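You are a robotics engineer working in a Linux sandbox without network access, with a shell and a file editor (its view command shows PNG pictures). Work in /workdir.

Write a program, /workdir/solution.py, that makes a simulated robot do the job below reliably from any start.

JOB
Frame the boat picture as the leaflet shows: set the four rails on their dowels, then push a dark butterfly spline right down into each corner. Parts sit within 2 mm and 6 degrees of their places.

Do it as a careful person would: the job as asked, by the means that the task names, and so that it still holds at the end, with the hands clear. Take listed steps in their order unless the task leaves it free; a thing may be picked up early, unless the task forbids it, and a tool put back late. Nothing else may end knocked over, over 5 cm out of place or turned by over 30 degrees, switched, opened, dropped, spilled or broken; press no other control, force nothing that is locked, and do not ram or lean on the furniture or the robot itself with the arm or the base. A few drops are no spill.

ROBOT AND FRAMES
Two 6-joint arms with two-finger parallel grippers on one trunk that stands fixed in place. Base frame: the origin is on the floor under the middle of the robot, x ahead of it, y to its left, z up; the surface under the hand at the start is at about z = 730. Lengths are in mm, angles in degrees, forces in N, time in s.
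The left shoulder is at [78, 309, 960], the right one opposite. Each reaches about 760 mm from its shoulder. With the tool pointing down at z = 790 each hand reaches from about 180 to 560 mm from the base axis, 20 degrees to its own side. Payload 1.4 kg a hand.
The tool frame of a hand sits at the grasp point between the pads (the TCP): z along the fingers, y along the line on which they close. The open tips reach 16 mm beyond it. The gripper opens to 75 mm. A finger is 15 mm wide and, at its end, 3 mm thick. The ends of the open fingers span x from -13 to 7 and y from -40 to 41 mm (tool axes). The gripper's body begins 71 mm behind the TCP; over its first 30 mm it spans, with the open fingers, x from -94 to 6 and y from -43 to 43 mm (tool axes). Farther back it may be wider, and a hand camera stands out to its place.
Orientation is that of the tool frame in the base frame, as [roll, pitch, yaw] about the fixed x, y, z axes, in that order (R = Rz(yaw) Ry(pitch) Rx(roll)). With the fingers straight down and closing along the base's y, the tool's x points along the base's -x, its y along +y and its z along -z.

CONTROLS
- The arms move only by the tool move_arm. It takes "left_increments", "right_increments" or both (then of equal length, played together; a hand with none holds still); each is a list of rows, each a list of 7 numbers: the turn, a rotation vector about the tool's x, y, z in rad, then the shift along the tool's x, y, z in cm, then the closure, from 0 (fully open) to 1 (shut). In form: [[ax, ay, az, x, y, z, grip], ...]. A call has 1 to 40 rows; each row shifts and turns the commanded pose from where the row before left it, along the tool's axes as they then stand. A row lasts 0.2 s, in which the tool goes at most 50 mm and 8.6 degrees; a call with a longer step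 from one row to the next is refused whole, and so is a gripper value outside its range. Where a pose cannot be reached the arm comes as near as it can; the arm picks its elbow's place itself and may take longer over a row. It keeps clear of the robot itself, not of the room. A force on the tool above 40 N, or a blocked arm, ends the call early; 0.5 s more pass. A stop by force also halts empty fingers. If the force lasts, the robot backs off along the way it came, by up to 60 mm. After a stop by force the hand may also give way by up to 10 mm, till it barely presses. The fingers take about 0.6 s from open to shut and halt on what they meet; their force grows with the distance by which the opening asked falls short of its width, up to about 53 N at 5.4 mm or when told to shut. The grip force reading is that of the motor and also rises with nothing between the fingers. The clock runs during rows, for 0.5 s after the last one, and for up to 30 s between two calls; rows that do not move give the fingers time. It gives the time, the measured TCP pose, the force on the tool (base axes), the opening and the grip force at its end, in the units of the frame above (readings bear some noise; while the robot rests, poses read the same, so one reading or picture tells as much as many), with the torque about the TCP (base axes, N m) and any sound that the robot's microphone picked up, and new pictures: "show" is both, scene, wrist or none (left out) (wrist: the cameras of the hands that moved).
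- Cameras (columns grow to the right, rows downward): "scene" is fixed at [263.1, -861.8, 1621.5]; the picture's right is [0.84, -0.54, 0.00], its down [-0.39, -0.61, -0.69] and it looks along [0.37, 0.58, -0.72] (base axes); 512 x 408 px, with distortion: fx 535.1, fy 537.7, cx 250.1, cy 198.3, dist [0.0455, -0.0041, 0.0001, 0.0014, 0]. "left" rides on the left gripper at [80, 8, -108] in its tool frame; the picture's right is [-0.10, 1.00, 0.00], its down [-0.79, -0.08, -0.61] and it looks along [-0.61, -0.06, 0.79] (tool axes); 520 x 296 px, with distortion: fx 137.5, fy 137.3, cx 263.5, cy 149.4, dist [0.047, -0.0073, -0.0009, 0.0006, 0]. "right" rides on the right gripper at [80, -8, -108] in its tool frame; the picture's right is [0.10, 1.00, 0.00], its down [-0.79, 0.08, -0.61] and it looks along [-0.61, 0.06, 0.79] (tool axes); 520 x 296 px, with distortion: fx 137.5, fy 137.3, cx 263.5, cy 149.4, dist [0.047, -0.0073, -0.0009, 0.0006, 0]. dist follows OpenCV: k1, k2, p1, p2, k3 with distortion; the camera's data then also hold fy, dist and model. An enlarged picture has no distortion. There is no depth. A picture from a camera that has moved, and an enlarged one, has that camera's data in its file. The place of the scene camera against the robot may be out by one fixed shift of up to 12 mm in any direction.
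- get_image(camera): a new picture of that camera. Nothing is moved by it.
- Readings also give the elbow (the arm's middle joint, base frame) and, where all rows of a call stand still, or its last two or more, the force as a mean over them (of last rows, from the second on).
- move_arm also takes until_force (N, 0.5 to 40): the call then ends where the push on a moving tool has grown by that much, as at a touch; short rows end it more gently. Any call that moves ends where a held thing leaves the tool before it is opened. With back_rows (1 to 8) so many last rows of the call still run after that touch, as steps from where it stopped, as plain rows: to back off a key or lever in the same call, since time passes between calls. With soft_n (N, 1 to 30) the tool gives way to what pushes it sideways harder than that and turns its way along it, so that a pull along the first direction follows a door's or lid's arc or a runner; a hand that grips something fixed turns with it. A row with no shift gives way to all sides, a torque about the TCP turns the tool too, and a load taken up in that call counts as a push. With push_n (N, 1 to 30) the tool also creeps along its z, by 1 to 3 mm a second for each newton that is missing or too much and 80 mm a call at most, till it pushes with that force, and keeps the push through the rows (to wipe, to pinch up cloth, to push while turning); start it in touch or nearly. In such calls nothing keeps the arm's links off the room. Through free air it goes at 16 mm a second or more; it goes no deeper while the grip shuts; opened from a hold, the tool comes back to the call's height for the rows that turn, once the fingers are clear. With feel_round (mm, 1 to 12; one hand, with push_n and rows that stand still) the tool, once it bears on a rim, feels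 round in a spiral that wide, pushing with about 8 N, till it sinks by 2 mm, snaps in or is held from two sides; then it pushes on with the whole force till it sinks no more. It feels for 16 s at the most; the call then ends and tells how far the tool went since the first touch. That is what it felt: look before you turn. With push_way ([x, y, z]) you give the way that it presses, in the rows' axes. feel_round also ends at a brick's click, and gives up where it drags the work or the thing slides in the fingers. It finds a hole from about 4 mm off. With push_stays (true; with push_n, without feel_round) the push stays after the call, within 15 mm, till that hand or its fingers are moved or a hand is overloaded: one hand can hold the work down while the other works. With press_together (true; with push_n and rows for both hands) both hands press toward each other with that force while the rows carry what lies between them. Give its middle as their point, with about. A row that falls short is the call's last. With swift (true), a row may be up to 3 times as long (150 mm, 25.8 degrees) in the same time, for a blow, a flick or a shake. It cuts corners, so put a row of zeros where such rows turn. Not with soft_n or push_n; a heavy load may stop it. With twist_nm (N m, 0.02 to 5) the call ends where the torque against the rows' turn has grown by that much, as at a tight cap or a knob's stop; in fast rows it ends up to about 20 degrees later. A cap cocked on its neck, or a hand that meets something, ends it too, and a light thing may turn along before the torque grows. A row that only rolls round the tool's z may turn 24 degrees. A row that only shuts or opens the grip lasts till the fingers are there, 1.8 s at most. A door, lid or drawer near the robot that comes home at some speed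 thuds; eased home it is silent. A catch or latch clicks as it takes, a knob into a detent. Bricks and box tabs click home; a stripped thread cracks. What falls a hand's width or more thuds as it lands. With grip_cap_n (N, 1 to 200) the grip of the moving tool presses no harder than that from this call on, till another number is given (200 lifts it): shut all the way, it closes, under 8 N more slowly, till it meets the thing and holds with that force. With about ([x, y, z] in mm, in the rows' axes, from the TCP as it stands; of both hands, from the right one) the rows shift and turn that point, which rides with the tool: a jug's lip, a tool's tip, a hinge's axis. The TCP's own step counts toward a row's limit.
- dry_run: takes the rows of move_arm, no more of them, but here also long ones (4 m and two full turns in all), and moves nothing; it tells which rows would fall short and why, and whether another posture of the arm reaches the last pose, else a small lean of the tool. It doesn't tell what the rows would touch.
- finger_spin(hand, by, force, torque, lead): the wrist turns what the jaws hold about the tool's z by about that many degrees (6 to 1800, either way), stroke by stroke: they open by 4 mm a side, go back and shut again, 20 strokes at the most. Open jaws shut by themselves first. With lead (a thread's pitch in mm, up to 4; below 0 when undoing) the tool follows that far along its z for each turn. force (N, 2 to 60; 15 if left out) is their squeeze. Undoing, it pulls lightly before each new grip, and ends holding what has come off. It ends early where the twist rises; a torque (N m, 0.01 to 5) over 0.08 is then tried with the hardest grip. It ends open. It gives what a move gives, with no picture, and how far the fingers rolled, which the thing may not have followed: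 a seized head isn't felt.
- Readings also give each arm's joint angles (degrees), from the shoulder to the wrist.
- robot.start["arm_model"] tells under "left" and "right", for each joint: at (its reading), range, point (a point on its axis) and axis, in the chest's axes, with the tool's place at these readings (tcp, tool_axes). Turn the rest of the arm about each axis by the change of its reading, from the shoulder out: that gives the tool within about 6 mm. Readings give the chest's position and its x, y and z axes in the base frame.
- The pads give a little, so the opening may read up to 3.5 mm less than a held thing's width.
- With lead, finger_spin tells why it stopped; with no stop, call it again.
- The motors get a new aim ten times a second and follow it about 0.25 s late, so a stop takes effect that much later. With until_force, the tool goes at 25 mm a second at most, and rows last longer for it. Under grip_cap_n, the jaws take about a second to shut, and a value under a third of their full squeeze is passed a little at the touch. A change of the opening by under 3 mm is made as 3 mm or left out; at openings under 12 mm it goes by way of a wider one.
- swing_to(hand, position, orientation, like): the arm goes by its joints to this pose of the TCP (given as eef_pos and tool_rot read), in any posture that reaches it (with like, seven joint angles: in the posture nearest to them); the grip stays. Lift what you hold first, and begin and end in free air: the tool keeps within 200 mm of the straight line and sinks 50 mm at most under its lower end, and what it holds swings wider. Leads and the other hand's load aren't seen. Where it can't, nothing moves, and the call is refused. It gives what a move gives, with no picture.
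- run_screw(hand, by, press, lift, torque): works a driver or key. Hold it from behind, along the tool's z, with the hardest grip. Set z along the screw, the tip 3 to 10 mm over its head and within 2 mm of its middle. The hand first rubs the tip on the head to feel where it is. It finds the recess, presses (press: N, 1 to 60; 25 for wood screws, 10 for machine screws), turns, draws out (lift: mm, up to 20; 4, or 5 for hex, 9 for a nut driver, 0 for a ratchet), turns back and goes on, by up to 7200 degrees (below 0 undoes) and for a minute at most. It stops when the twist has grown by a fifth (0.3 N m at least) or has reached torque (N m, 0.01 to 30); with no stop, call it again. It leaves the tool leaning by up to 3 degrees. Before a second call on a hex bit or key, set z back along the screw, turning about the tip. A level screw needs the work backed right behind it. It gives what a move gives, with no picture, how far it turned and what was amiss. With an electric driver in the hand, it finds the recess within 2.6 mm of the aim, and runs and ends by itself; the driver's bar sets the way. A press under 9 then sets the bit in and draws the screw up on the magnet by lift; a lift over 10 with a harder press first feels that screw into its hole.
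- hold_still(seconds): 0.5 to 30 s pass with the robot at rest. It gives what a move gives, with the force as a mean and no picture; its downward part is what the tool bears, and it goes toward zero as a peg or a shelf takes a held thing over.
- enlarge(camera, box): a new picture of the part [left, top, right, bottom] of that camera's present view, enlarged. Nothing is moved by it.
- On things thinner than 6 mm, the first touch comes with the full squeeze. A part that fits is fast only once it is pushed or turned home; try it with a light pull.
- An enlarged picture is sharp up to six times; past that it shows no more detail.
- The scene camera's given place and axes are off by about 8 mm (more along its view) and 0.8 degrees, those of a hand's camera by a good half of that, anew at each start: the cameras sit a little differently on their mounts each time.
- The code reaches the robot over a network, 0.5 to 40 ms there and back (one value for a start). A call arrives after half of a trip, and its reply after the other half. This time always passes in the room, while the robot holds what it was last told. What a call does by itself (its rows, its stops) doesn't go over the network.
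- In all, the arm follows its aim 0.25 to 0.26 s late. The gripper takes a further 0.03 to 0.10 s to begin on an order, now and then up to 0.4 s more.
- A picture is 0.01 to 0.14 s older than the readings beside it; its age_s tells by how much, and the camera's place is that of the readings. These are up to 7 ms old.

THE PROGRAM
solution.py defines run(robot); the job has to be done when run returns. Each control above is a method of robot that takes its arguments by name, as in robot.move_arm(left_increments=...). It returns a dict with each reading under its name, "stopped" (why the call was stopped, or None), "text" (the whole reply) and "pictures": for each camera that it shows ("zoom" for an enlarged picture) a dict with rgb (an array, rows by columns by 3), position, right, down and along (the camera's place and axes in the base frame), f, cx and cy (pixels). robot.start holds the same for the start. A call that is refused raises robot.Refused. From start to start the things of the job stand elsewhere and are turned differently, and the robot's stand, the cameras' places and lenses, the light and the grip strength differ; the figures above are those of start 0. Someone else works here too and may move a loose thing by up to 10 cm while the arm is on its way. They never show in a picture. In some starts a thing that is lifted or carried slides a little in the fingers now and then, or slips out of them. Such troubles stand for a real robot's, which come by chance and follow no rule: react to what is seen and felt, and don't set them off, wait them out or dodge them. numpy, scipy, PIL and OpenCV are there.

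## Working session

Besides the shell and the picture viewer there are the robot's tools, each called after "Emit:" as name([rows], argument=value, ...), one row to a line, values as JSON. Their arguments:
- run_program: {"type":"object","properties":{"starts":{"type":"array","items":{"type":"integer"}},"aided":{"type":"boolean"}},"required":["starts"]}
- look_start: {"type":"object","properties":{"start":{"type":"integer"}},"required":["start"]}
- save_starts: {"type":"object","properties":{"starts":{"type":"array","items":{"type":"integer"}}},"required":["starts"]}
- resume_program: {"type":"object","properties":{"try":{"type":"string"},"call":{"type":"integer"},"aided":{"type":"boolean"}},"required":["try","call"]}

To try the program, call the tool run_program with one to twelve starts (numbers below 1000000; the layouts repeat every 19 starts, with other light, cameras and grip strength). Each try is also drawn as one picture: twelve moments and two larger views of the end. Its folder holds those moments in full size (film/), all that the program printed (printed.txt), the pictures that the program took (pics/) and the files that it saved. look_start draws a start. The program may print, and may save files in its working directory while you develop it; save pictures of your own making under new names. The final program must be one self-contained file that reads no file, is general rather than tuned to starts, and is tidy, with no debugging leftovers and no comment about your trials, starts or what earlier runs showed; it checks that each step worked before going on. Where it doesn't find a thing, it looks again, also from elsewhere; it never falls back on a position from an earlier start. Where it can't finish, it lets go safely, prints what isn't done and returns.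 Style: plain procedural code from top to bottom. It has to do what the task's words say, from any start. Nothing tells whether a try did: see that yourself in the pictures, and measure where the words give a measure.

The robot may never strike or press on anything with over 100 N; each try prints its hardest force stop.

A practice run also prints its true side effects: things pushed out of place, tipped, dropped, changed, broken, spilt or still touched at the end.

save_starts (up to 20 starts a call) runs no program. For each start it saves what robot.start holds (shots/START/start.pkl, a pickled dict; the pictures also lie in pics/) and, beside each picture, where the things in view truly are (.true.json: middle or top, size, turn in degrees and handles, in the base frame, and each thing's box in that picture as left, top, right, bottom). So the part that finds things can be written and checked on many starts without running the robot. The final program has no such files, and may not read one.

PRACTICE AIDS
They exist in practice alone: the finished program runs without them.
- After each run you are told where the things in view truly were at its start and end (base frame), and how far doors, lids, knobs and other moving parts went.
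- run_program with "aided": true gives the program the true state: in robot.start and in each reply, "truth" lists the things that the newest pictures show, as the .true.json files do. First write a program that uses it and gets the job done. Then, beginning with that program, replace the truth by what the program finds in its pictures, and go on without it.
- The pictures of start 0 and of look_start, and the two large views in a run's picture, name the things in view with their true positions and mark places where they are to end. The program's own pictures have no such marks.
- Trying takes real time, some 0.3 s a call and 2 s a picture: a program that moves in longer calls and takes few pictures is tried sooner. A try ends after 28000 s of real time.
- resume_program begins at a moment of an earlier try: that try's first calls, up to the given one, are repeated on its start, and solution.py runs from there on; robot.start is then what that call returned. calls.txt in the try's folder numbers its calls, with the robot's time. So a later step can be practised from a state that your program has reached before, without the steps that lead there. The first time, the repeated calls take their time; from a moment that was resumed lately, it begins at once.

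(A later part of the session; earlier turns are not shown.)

```bash
cd /workdir; cat mk.sh; wc -l src/*.py sol.py; diff solution.py ver/017.py && echo same
```

```text
cat src/*.py | grep -v '#dev$' > sol.py
cat src/*.py dev_tail.py > solution.py
   102 src/a_head.py
   220 src/b_arm.py
   207 src/c_cam.py
   110 src/d_shapes.py
   259 src/e_look.py
   288 src/f_find.py
   288 src/g_plan.py
   365 src/h_do.py
    90 src/z_run.py
  1908 sol.py
  3837 total
same
```

```bash
cd /workdir; cat src/a_head.py src/b_arm.py src/c_cam.py src/d_shapes.py
```

```text
"""Frame the boat picture: four rails onto their dowels, then a spline into each corner.

Lengths are in mm and angles in degrees. Poses are 4 x 4 matrices in the base frame.
Everything is found with the hand cameras, by fitting the edges of the parts' shapes.
"""
import functools
import itertools
import math
from types import SimpleNamespace

import cv2
import numpy as np
from scipy.ndimage import gaussian_filter1d

HANDS = ("left", "right")
SIDE = {"left": 1, "right": -1}

# The robot and all that is learnt about the scene during one run.
W = SimpleNamespace()


# ---------------------------------------------------------------- poses

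def rx(deg):
    c, s = math.cos(math.radians(deg)), math.sin(math.radians(deg))
    return np.array([[1, 0, 0], [0, c, -s], [0, s, c]])


def ry(deg):
    c, s = math.cos(math.radians(deg)), math.sin(math.radians(deg))
    return np.array([[c, 0, s], [0, 1, 0], [-s, 0, c]])


def rz(deg):
    c, s = math.cos(math.radians(deg)), math.sin(math.radians(deg))
    return np.array([[c, -s, 0], [s, c, 0], [0, 0, 1]])


def pose(R=None, p=(0, 0, 0)):
    T = np.eye(4)
    if R is not None:
        T[:3, :3] = R
    T[:3, 3] = p
    return T


def inv(T):
    return pose(T[:3, :3].T, -T[:3, :3].T @ T[:3, 3])


def apply(T, points):
    return np.asarray(points, float) @ T[:3, :3].T + T[:3, 3]


def shifted(T, by):
    return pose(T[:3, :3], T[:3, 3] + by)


def raised(T, by):
    return shifted(T, (0, 0, by))


def from_vector(v):
    """Pose from a shift and a rotation vector (rad)."""
    return pose(cv2.Rodrigues(np.array(v[3:], float))[0], v[:3])


def to_vector(T):
    R = T[:3, :3]
    axis = np.array([R[2, 1] - R[1, 2], R[0, 2] - R[2, 0], R[1, 0] - R[0, 1]]) / 2
    sine = np.linalg.norm(axis)
    return np.r_[T[:3, 3], axis * math.atan2(sine, (np.trace(R) - 1) / 2) / max(sine, 1e-12)]


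def apart(A, B):
    """Distance and angle between two poses."""
    cosine = (np.trace(A[:3, :3].T @ B[:3, :3]) - 1) / 2
    return np.linalg.norm(A[:3, 3] - B[:3, 3]), math.degrees(math.acos(np.clip(cosine, -1, 1)))


def bearing(v):
    return math.degrees(math.atan2(v[1], v[0]))


def tilt(v):
    """Angle between a line and the vertical."""
    return math.degrees(math.atan2(math.hypot(v[0], v[1]), abs(v[2])))


def flat(v):
    return np.array([v[0], v[1], 0.0])


def unit(v):
    return np.asarray(v, float) / max(np.linalg.norm(v), 1e-9)


def pointing_down(yaw, pitch=0, roll=0):
    """Tool axes with x along yaw; a positive pitch brings the camera's side down."""
    return rz(yaw) @ rx(180 + roll) @ ry(-pitch)


# ---------------------------------------------------------------- arms

UPPER_ARM, FOREARM, WRIST = 264.0, np.array([-60.0, 0, 245]), 74.0
FLANGE_TO_TCP = np.array([44, 0, 166.3])
STRAIGHTEST = 36.0       # the least angle that the elbow is given; a straighter arm stops on false forces
FULL_OPENING = 75.0


def arm_base(hand):
    return W.chest + (60, 300 * SIDE[hand], 0)


def forward(hand, q):
    """Tool pose for the six joint angles."""
    R = rz(q[0])
    p = arm_base(hand) + R[:, 0] * 20
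    R = R @ ry(q[1])
    p = p + R[:, 2] * UPPER_ARM
    R = R @ ry(q[2])
    p = p + R @ FOREARM
    R = R @ ry(q[3])
    p = p + R[:, 2] * WRIST
    R = R @ rx(q[4]) @ rz(q[5])
    return pose(R, p + R @ FLANGE_TO_TCP)


def joints_for(hand, T):
    """Joint angles for a tool pose; beyond the arm's length the elbow's angle goes on falling."""
    w = T[:3, 3] - T[:3, :3] @ FLANGE_TO_TCP - arm_base(hand)
    swing = bearing(w)
    M = rz(-swing) @ T[:3, :3]
    dip = math.atan2(M[0, 2], M[2, 2]) % (2 * math.pi)
    u = math.hypot(w[0], w[1]) - 20 - WRIST * math.sin(dip)
    v = w[2] - WRIST * math.cos(dip)
    fore = math.hypot(FOREARM[0], FOREARM[2])
    cosine = (u * u + v * v - UPPER_ARM ** 2 - fore ** 2) / (2 * UPPER_ARM * fore)
    bend = math.acos(max(cosine, -1)) if cosine < 1 else 1 - cosine
    shoulder = math.atan2(u, v) - math.atan2(fore * math.sin(bend), UPPER_ARM + fore * math.cos(bend))
    elbow = bend + math.atan2(-FOREARM[0], FOREARM[2])
    side = math.asin(max(-1, min(1, -M[1, 2])))
    return np.r_[swing, np.degrees([shoulder, elbow, dip - shoulder - elbow, side, math.atan2(M[1, 0], M[1, 1])])]


def seat_error(hand, errors):
    """How the arm's base is shifted and tilted. Its errors are six joint offsets, a shift and a tilt."""
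    base = pose(None, arm_base(hand))
    return base @ pose(rx(errors[9]) @ ry(errors[10]), errors[6:9]) @ inv(base)


def set_errors(hand, errors):
    W.errors[hand], W.unseat[hand] = errors, inv(seat_error(hand, errors))


def corrected(hand, read, q, errors):
    """The true pose of a tool that is read, or commanded, at a pose with the joint angles q."""
    return seat_error(hand, errors) @ forward(hand, q + errors[:6]) @ inv(forward(hand, q)) @ read


def motor_angles(hand, T):
    return joints_for(hand, W.unseat[hand] @ T) - W.errors[hand][:6]


def slack(hand, T):
    """How many degrees the joints have to spare at a pose; below zero it is out of reach."""
    q = motor_angles(hand, T)
    return min(q[2] - W.straightest[hand] - 1, 150 - q[2], 85 - abs(q[3]), 70 - abs(q[4]), 115 - abs(q[5]))


def call(name, **arguments):
    """Use one of the robot's controls. Gives its reply, or None if it is refused."""
    try:
        reply = getattr(W.robot, name)(**arguments)
    except W.robot.Refused as refusal:
        print(f"The robot refused {name}: {refusal}")
        return None
    if "t" in reply:
        W.now = reply
    return reply


def read_pose(hand):
    roll, pitch, yaw = W.now[hand + "_tool_rot"]
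    return pose(rz(yaw) @ ry(pitch) @ rx(roll), W.now[hand + "_eef_pos"])


def read_joints(hand):
    a, s = W.now[hand + "_joint angles"], -SIDE[hand]
    return np.array([s * a[0], a[1], a[3], a[4], s * (a[5] - 90), s * a[6]])


def tool_pose(hand):
    return corrected(hand, read_pose(hand), read_joints(hand), W.errors[hand])


def aimed_pose(hand):
    return corrected(hand, W.aim[hand], joints_for(hand, W.aim[hand]), W.errors[hand])


def opening(hand):
    return W.now[hand + "_gripper_width"]


def play(hand, aims, rest=1):
    """Command the aims row by row. False if the robot stopped early or fell short."""
    rows, at = [], W.aim[hand]
    for aim in aims:
        v = to_vector(inv(at) @ aim)
        rows.append([*map(float, v[3:]), *map(float, v[:3] / 10), W.closure[hand]])
        at = aim
    rows += [[0.0] * 6 + [W.closure[hand]]] * rest
    for first in range(0, len(rows), 40):
        reply = call("move_arm", **{hand + "_increments": rows[first:first + 40]})
        if reply is None or reply["stopped"] or "out of reach" in reply["text"]:
            note("HALTED", reply and [l for l in reply["text"].split("\n") if "out of" in l])  #dev
            take_bearings(hand)
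            return False
    W.aim[hand] = at
    return True


def take_bearings(hand):
    """After a halt the commanded pose isn't known, so command a pose outright, with the elbow well bent."""
    elbow = read_joints(hand)[2]
    if W.now.get("stopped") and elbow < W.straightest[hand] + 1:
        W.straightest[hand] = float(np.clip(elbow + 4, W.straightest[hand], STRAIGHTEST + 8))
    call("hold_still", seconds=0.5)
    W.aim[hand] = attainable(hand, read_pose(hand))
    reply = call("swing_to", hand=hand, position=W.aim[hand][:3, 3].tolist(), orientation=W.now[hand + "_tool_rot"],
                 like=W.now[hand + "_joint angles"])
    if reply is None or reply["stopped"]:
        W.aim[hand] = read_pose(hand)


def attainable(hand, aim):
    """An aim, drawn in toward the arm and turned back from the wrist's stop as far as the joints need."""
    inward = -rz(joints_for(hand, aim)[0])[:, 0]
    for shift in np.arange(0, 90, 0.5):
        q = joints_for(hand, shifted(aim, shift * inward))
        if q[2] > W.straightest[hand] - 0.01 and q[3] < 87:
            return forward(hand, np.r_[q[:5], np.clip(q[5], -116.5, 116.5)])
    return aim


def path_to(hand, start, goal, speed):
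    """Aims from start to goal: the wrist swings round the arm's base and the tool's height changes evenly."""
    goal = attainable(hand, goal)
    q0, q1 = joints_for(hand, start), joints_for(hand, goal)
    base = arm_base(hand)
    r0, r1 = (np.linalg.norm((apply(T, -FLANGE_TO_TCP) - base)[:2]) for T in (start, goal))
    count = max(1, math.ceil(apart(start, goal)[0] / speed))
    while True:
        aims = []
        for s in np.arange(1, count) / count:
            q = q0 + s * (q1 - q0)
            R = forward(hand, q)[:3, :3]
            p = base + rz(q[0])[:, 0] * (r0 + s * (r1 - r0)) + R @ FLANGE_TO_TCP
            aims.append(attainable(hand, pose(R, (p[0], p[1], start[2, 3] + s * (goal[2, 3] - start[2, 3])))))
        aims.append(goal)
        steps = [apart(a, b) for a, b in zip([start] + aims, aims)]
        excess = max(max(d / 45, angle / min(8, speed / 4 + 1)) for d, angle in steps)
        if excess <= 1 or count > 150:
            return aims
        count = math.ceil(count * excess)


def move(hand, *goals, speed=30, rest=1):
    """Take the tool through the goals, at so many mm a row."""
    aims = [W.aim[hand]]
    for goal in goals:
        q = motor_angles(hand, goal)
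        q[2] = max(q[2], 20)
        aims += path_to(hand, aims[-1], forward(hand, q), speed)
    return play(hand, aims[1:], rest)


def nudge(hand, goal):
    """Shift the aim toward what the tool still lacks to a goal nearby. The last few mm count
    half, because the joints make up part of them by themselves."""
    lack = to_vector(inv(tool_pose(hand)) @ goal)
    lack[:3] -= 0.45 * np.clip(lack[:3], -4, 4)
    lack[3:] *= 0.7
    return play(hand, path_to(hand, W.aim[hand], W.aim[hand] @ from_vector(lack), 6))


def settle(hand, goal, within=1.0):
    """Make up for friction and sag until the tool is at a goal. False if something is in its way."""
    for step in range(6):
        distance, angle = apart(tool_pose(hand), goal)
        note("      settle", (tool_pose(hand) - goal)[:3, 3], angle, (aimed_pose(hand) - goal)[:3, 3], W.now[hand + "_contact_force"])  #dev
        if max(distance, angle) < within + 0.3 * max(step - 1, 0):
            return True
        if not nudge(hand, goal) or apart(tool_pose(hand), aimed_pose(hand))[0] > 11:
            return False
    return apart(tool_pose(hand), goal)[0] < 5


def lift(hand, by, speed=8):
    return play(hand, path_to(hand, W.aim[hand], raised(W.aim[hand], by), speed))


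def slide(hand, shift):
    """Drag what the fingers have along the table, then ease off the pull."""
    start, aim = tool_pose(hand)[:3, 3], W.aim[hand]
    for _ in range(int(np.linalg.norm(shift) / 22) + 3):
        lack = start + shift - tool_pose(hand)[:3, 3]
        note("      slide", lack, apart(tool_pose(hand), aim)[1], W.now[hand + "_contact_force"], opening(hand))  #dev
        step = flat(lack) * min(1, 22 / max(np.linalg.norm(lack), 1)) + (0, 0, 0.6 * lack[2])
        if np.linalg.norm(lack) < 4:
            break
        if not play(hand, path_to(hand, W.aim[hand], shifted(W.aim[hand], step), 8), rest=0):
            return
    eased = shifted(aim, flat(tool_pose(hand)[:3, 3] - start) + (0, 0, (W.aim[hand] - aim)[2, 3]))
    play(hand, path_to(hand, W.aim[hand], eased, 8))


def set_opening(hand, width):
    W.closure[hand] = float(np.clip(1 - width / FULL_OPENING, 0, 1))
    play(hand, [], rest=3)


# ---------------------------------------------------------------- pictures and edge fitting

ANY, DARK, YELLOW = 0, 1, 2      # kinds of edge: any contrast, dark inside, yellow inside

# Corners of a finger in the tool frame, with y counted outward from its pad.
FINGER_OUTLINE = np.array([(-49.1, 1.8, -35), (-10.4, -0.3, 11.8), (3.6, 0.1, 16), (4.5, 2.9, 16),
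                           (5.1, 7.6, -12.6), (5.5, 23.9, -52)])
FINGER_HULL = np.vstack([FINGER_OUTLINE, [(5.5, 0, -64), (5.5, 27, -64), (-70, 0, -64), (-10.4, 3, 11.8)]])
PALM_HULL = np.array([(x, y, z) for x in (7, -94) for y in (-52, 52) for z in (-57, -75)], float)


def camera_pose(picture):
    return pose(np.array([picture["right"], picture["down"], picture["along"]]).T, picture["position"])


def finger(points, sign, width):
    return (points + (0, width / 2, 0)) * (1, sign, 1)


def pixels(view, points):
    """Pixels of points that are given in the camera's frame."""
    return points[:, :2] / np.maximum(points[:, 2:], 1) * view.f + view.centre


def project(view, points):
    return pixels(view, apply(inv(view.T), points))


def cast(view, pixel, z):
    """Where the ray through a pixel meets the level z."""
    ray = view.T[:3, :3] @ np.r_[(pixel - view.centre) / view.f, 1]
    return view.T[:3, 3] + ray * (z - view.T[2, 3]) / min(ray[2], -1e-3)


def fill_hull(mask, points, value=1):
    corners = cv2.convexHull(np.round(np.clip(points, -5000, 5000) * 8).astype(np.int32))
    cv2.fillConvexPoly(mask, corners, value, shift=3)


def snap(hand, points):
    """An enlarged picture from a hand's camera that holds the given points."""
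    raw = W.robot.start["pictures"][hand]
    height, width = raw["rgb"].shape[:2]
    seen = apply(inv(tool_pose(hand) @ W.mount[hand]), points)
    slant = seen[:, :2] / np.maximum(seen[:, 2:], 10)
    slant *= 1 + 0.04 * np.minimum((slant ** 2).sum(1, keepdims=True), 2)
    spots = np.clip(slant * raw["f"] + (raw["cx"], raw["cy"]), 0, (width, height))
    size = np.array([width, height]) * np.clip((np.ptp(spots, axis=0) / (width, height)).max(), 1 / 6, 0.8)
    corner = np.clip((spots.min(0) + spots.max(0) - size) / 2, 0, (width, height) - size)
    box = [int(round(v)) for v in (*corner, *(corner + size))]
    picture = call("enlarge", camera=hand, box=box)["pictures"]["zoom"]
    view = SimpleNamespace(hand=hand, rgb=picture["rgb"], f=picture["f"], width=opening(hand),
                           centre=np.array([picture["cx"], picture["cy"]]) - 0.5,
                           light=(picture["rgb"].astype(np.float32) / 255) ** 2.2,
                           read=read_pose(hand), joints=read_joints(hand), tool=tool_pose(hand))
    view.T = view.tool @ W.mount[hand]
    view.covered = np.zeros(view.rgb.shape[:2], np.uint8)
    for hull in (finger(FINGER_HULL, 1, view.width), finger(FINGER_HULL, -1, view.width), PALM_HULL):
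        fill_hull(view.covered, pixels(view, apply(inv(W.mount[hand]), hull)))
    view.covered = cv2.dilate(view.covered, np.ones((7, 7), np.uint8))
    return view


def line(a, b, spacing, kind=ANY, trim=1.0):
    """Edge samples from a to b: rows of point, direction and kind."""
    a, b = np.array(a, float), np.array(b, float)
    length = np.linalg.norm(b - a)
    count = max(1, round((length - 2 * trim) / spacing))
    along = trim + (np.arange(count) + 0.5) / count * (length - 2 * trim)
    way = (b - a) / length
    return np.c_[a + along[:, None] * way, np.tile(way, (count, 1)), np.full(count, kind)]


def ring(polygon, z, spacing, kind=ANY, trim=1.0):
    return np.vstack([line((*a, z), (*b, z), spacing, kind, trim)
                      for a, b in zip(polygon, np.roll(polygon, -1, 0))])


def arc(centre, radius, z, angles, kind):
    c, s, zero = np.cos(angles), np.sin(angles), 0 * angles
    return np.c_[centre[0] + radius * c, centre[1] + radius * s, zero + z, -s, c, zero, zero + kind]


def rectangle(a, b, centre=(0, 0)):
    return np.array([(-a, -b), (a, -b), (a, b), (-a, b)], float) + centre


def prism_corners(polygon, low, high):
    return np.array([(*corner, z) for z in (low, high) for corner in polygon])


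def hidden(points, eye, polygon, low, high):
    """Which points an upright prism hides from the eye."""
    def cross(a, b):
        return a[..., 0] * b[..., 1] - a[..., 1] * b[..., 0]

    ray = eye - points
    rise = np.where(abs(ray[:, 2]) < 1e-6, 1e-6, ray[:, 2])
    ta, tb = (low + 0.05 - points[:, 2]) / rise, (high - 0.05 - points[:, 2]) / rise
    t0 = np.maximum(np.minimum(ta, tb), 0.6 / np.linalg.norm(ray, axis=1))
    t1 = np.minimum(np.maximum(ta, tb), 1)
    u = polygon[None] - (points[:, :2] + t0[:, None] * ray[:, :2])[:, None]
    v = np.roll(u, -1, 1)
    e = ((t1 - t0)[:, None] * ray[:, :2])[:, None]
    crosses = (cross(e, u) * cross(e, v) < 0) & (cross(u, v) * cross(u - e, v - e) < 0)
    spans = ((u[..., 1] > 0) != (v[..., 1] > 0)) & (cross(u, v) * (v[..., 1] - u[..., 1]) > 0)
    return (t1 > t0) & (crosses.any(1) | (spans.sum(1) % 2 == 1))


def in_sight(samples, eye, blockers):
    """The samples that none of the blockers, each a pose and a prism, hides from the eye."""
    for place, prism in blockers:
        samples = samples[~hidden(apply(inv(place), samples[:, :3]), apply(inv(place), eye), *prism)]
    return samples


def find_edges(view, in_camera, samples, reach):
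    """Search across each sample for its edge. Gives the samples in sight and, for each,
    the edge's pixel, the edge's normal and a weight that is zero where none was found."""
    height, width = view.covered.shape
    seen = apply(in_camera, samples[:, :3])
    at = pixels(view, seen)
    whole = np.clip(at, 0, (width - 1, height - 1)).astype(int)
    keep = (seen[:, 2] > 20) & (at > 3).all(1) & (at < (width - 4, height - 4)).all(1)
    keep &= view.covered[whole[:, 1], whole[:, 0]] == 0
    samples, at = samples[keep], at[keep]
    if not len(samples):
        return samples, at, at, np.zeros(0)
    way = pixels(view, apply(in_camera, samples[:, :3] + 0.1 * samples[:, 3:6])) - at
    way /= np.linalg.norm(way, axis=1, keepdims=True) + 1e-9
    normal = np.c_[-way[:, 1], way[:, 0]]
    across = np.arange(-int(reach) - 3, int(reach) + 3.1, 0.5)
    profile = 0
    for k in (-1, 0, 1):
        grid = ((at + k * way)[:, None] + across[None, :, None] * normal[:, None]).astype(np.float32)
        profile += cv2.remap(view.light, grid, None, cv2.INTER_LINEAR, borderMode=cv2.BORDER_REPLICATE) / 3

    def slope(values):
        d = 2 * gaussian_filter1d(values, 1.4, axis=1, order=1, mode="nearest")
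        kind = samples[:, 6:7]
        return np.where(kind == DARK, d.mean(2),
                        np.where(kind == YELLOW, d[..., 2], np.sqrt((d * d).mean(2))))

    sharp, strength = slope(profile), slope(np.sqrt(profile ** (1 / 2.2) * 255 + 4))
    peak = np.zeros(sharp.shape, bool)
    peak[:, 1:-1] = (sharp[:, 1:-1] >= sharp[:, :-2]) & (sharp[:, 1:-1] > sharp[:, 2:])
    merit = np.sqrt(np.maximum(strength, 0)) * np.exp(-(across / reach) ** 2)
    merit *= peak & (abs(across) <= reach) & (strength > 0.08)
    i, j = np.arange(len(samples)), np.clip(merit.argmax(1), 1, len(across) - 2)
    a, b, c = sharp[i, j - 1], sharp[i, j], sharp[i, j + 1]
    shift = across[j] + 0.25 * (a - c) / np.minimum(a - 2 * b + c, -1e-6)
    weight = np.where(merit.max(1) > 0, np.minimum(strength[i, j] / 0.5, 1), 0)
    return samples, at + normal * shift[:, None], normal, weight


def fit(views, edges, T, reach, spread=(20, 20, 20, 10, 10, 10), blockers=()):
    """Move the pose T until a shape's edges lie on those in the views.

    edges(view, eye, coarse) gives the shape's edges that show from an eye in its own frame;
    reach is how far off T may be, in mm; spread says how far the pose may stray from T
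    along and about its own axes; blockers are prisms in front, with their poses.
    """
    expected = T
    prior = np.diag(1 / np.r_[spread[:3], np.radians(spread[3:])] ** 2)
    scales = [view.f / np.linalg.norm(view.T[:3, 3] - T[:3, 3]) for view in views]
    reaches = [reach]
    while reaches[-1] * max(scales) > 2:
        reaches.append(reaches[-1] * 0.7)
    for reach in [reach] + reaches + [0]:
        matches = []
        for view, scale in zip(views, scales):
            eye = apply(inv(T), view.T[:3, 3])
            samples = in_sight(edges(view, eye, reach > 2.5), eye, [(inv(T) @ place, prism) for place, prism in blockers])
            search = max(2.0, reach * scale)
            matches.append((view, search, *find_edges(view, inv(view.T) @ T, samples, search)))
        for step in range(4):
            normal_matrix, pull = prior.copy(), -prior @ to_vector(inv(expected) @ T)
            hits = total = 0
            for view, search, samples, found, normal, weight in matches:
                in_camera = inv(view.T) @ T
                seen = apply(in_camera, samples[:, :3])
                miss = ((found - pixels(view, seen)) * normal).sum(1)
                gradient = np.c_[normal, -(normal * seen[:, :2]).sum(1) / seen[:, 2]] * view.f / seen[:, 2:]
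                gradient = gradient @ in_camera[:3, :3]
                J = np.c_[gradient, np.cross(samples[:, :3], gradient)]
                scatter = max(0.5, search * 0.5 * 0.7 ** step)
                trust = weight / (1 + (miss / scatter) ** 2) ** 2 / max(1, scatter) ** 2
                normal_matrix += J.T @ (J * trust[:, None])
                pull += J.T @ (miss * trust)
                hits += ((abs(miss) < 1) & (weight > 0)).sum()
                total += len(miss)
            T = T @ from_vector(np.linalg.solve(normal_matrix, pull))
    return SimpleNamespace(T=T, score=hits / max(total, 20), hits=hits, certainty=normal_matrix)


def top_down(view, image, z, corner, shape, cell):
    """An image of the view laid onto the level z: rows go along y, columns along x."""
    lens = np.array([[view.f, 0, view.centre[0]], [0, view.f, view.centre[1]], [0, 0, 1]])
    plane = np.array([[cell, 0, corner[0]], [0, cell, corner[1]], [0, 0, z], [0, 0, 1]])
    in_camera = inv(view.T)[:3] @ plane
    laid = cv2.warpPerspective(image, lens @ in_camera, shape[::-1],
                               flags=cv2.INTER_LINEAR | cv2.WARP_INVERSE_MAP)
    rows, columns = np.ogrid[:shape[0], :shape[1]]
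    laid[in_camera[2, 0] * columns + in_camera[2, 1] * rows + in_camera[2, 2] < 20] = 0
    return laid


# ---------------------------------------------------------------- shapes

# The picture's frame lies in the middle of its base's top, with x along the long sides.
BASE, BASE_THICKNESS, BASE_HEIGHT = (110, 91), 11, 13
MAT, MAT_TOP = (82, 63.2), 2.2
KEY_PITCH, KEY_TOP, KEY_BLOCK = 19.24, 12.85, (66.5, 47.5)
DOWEL_RADIUS, DOWEL_TOP = 2.95, 14.5
DOWELS = np.array([(sx * x, sy * y) for x, y in ((52, 77), (96, 33)) for sx in (1, -1) for sy in (1, -1)], float)
BOARD_HALF, BOARD_HEIGHT = 123, 9

MAT_EDGES = ring(rectangle(*MAT), MAT_TOP, 3, YELLOW)
BASE_EDGES = np.vstack([ring(rectangle(*BASE), z, 4) for z in (0, -BASE_THICKNESS)])
KEY_EDGES = np.vstack([ring(rectangle(6.52, 6.94, (i * KEY_PITCH, j * KEY_PITCH)), KEY_TOP, 4, trim=2)
                       for i in range(-3, 4) for j in range(-2, 3)])


def dowel_edges(centre, eye):
    facing = math.atan2(eye[1] - centre[1], eye[0] - centre[0])
    a, b = (centre + DOWEL_RADIUS * np.array([math.cos(t), math.sin(t)])
            for t in (facing + math.pi / 2, facing - math.pi / 2))
    fan, top = np.linspace(-0.8, 0.8, 5), DOWEL_TOP - 1.9
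    return np.vstack([line((*a, 0), (*a, top), 2, DARK), line((*b, top), (*b, 0), 2, DARK),
                      arc(centre, DOWEL_RADIUS, 0, facing + fan, DARK)])


def picture_edges(view, eye, coarse):
    """The edges of the picture and of the tops of the rails that sit on it."""
    samples = [MAT_EDGES] if coarse else [MAT_EDGES, BASE_EDGES, KEY_EDGES, *(dowel_edges(c, eye) for c in DOWELS)]
    samples, tops = np.vstack(samples), []
    for kind, index in W.seated:
        if kind in RAILS:
            slot, top = SLOTS[kind][index], all_edges(kind)
            top = top[(top[:, 2] == 7) & ((abs(top[:, 1]) < 13.9) | (np.arange(len(top)) % 2 == 0))]
            tops.append(np.c_[apply(slot, top[:, :3]), top[:, 3:6] @ slot[:3, :3].T, top[:, 6]])
            outward = apply(inv(slot), samples[:, :3])[:, 1]
            samples[outward > -14.5, 6] = ANY
            samples = samples[outward < 13]
    solids = [(pose(), (rectangle(*BASE), -BASE_THICKNESS, 0)), (pose(), (rectangle(64, 45), 0, KEY_TOP - 0.5))]
    solids += blocking((kind, SLOTS[kind][index]) for kind, index in W.seated)
    return in_sight(np.vstack([samples, *tops]), eye, solids)


def finger_edges(view, eye, coarse):
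    samples = []
    for sign in (1, -1):
        corners = finger(FINGER_OUTLINE, sign, view.width)
        for a, b, count in zip(corners, corners[1:], (20, 6, 6, 14, 20)):
            length = np.linalg.norm(a - b)
            samples.append(line(*((a, b) if sign < 0 else (b, a)), 0.8 * length / count, DARK, 0.1 * length))
    return np.vstack(samples)


def rail_outline(length):
    """A rail from above: mitred ends with a dovetail notch each, the long outer side at +y."""
    end = np.array([(-28.44, -14), (-20.08, -5.62), (-30.05, 0.12), (-20.18, 10), (-14.45, 0.02), (-0.5, 14)])
    end += (length / 2, 0)
    return np.vstack([end, end[::-1] * (-1, 1)])


def bow_tie(length, end, waist):
    return np.array([(length, -end), (length, end), (0, waist), (-length, end), (-length, -end), (0, -waist)], float)


RAILS, KINDS = ("long", "short"), ("long", "short", "spline")
NAMES = {"long": "long rail(s)", "short": "short rail(s)", "spline": "spline(s)"}
HALF_SIZE = {"long": np.array([109.5, 14, 7]), "short": np.array([90.5, 14, 7]), "spline": np.array([11, 6.5, 12])}
HOLE_AT = {"long": 52, "short": 33}
SPLINE_BODY, SPLINE_FACE = bow_tie(11, 6.5, 3.5), bow_tie(9.8, 4.94, 2.27)
SPLINE_CORNERS = np.vstack([prism_corners(SPLINE_BODY, -10, 10), prism_corners(SPLINE_FACE, -12, 12)])
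PRISMS = {"long": [(rail_outline(220), -7, 7)], "short": [(rail_outline(182), -7, 7)],
          "spline": [(SPLINE_BODY * 0.995, -10, 10), (SPLINE_FACE, -12, 12)]}

# Where the parts belong, in the picture's frame.
SLOTS = {"long": [pose(rz(a), rz(a) @ (0, 77, 7)) for a in (0, 180)],
         "short": [pose(rz(a), rz(a) @ (0, 96, 7)) for a in (90, 270)],
         "spline": [pose(rz(-45 * sx * sy), (93 * sx, 74 * sy, 12)) for sx in (1, -1) for sy in (1, -1)]}


@functools.cache
def all_edges(kind):
    if kind == "spline":
        rings = [ring(polygon, sign * z, 0.9, trim=0.7)
                 for polygon, z in ((SPLINE_BODY, 10), (SPLINE_FACE, 12)) for sign in (1, -1)]
        return np.vstack(rings + [line((*corner, -10), (*corner, 10), 0.9, trim=0.5) for corner in SPLINE_BODY])
    outline = PRISMS[kind][0][0]
    holes = [arc((sign * HOLE_AT[kind], 0), 3.4, 7, np.arange(20) * math.pi / 10, DARK) for sign in (1, -1)]
    return np.vstack([ring(outline, 7, 2), ring(outline, -7, 3), *holes]
                     + [line((*corner, -7), (*corner, 7), 3) for corner in outline])


def blocking(parts):
    return [(T, prism) for kind, T in parts for prism in PRISMS[kind]]


def edges_of(kind):
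    return lambda view, eye, coarse: in_sight(all_edges(kind), eye, blocking([(kind, pose())]))


EDGES = {kind: edges_of(kind) for kind in PRISMS}


def corners_of(kind, T):
    return apply(T, SPLINE_CORNERS) if kind == "spline" else box_corners(kind, T)


def box_corners(kind, T, margin=0):
    x, y, z = HALF_SIZE[kind] + margin
    return apply(T, prism_corners(rectangle(x, y), -z, z))
```

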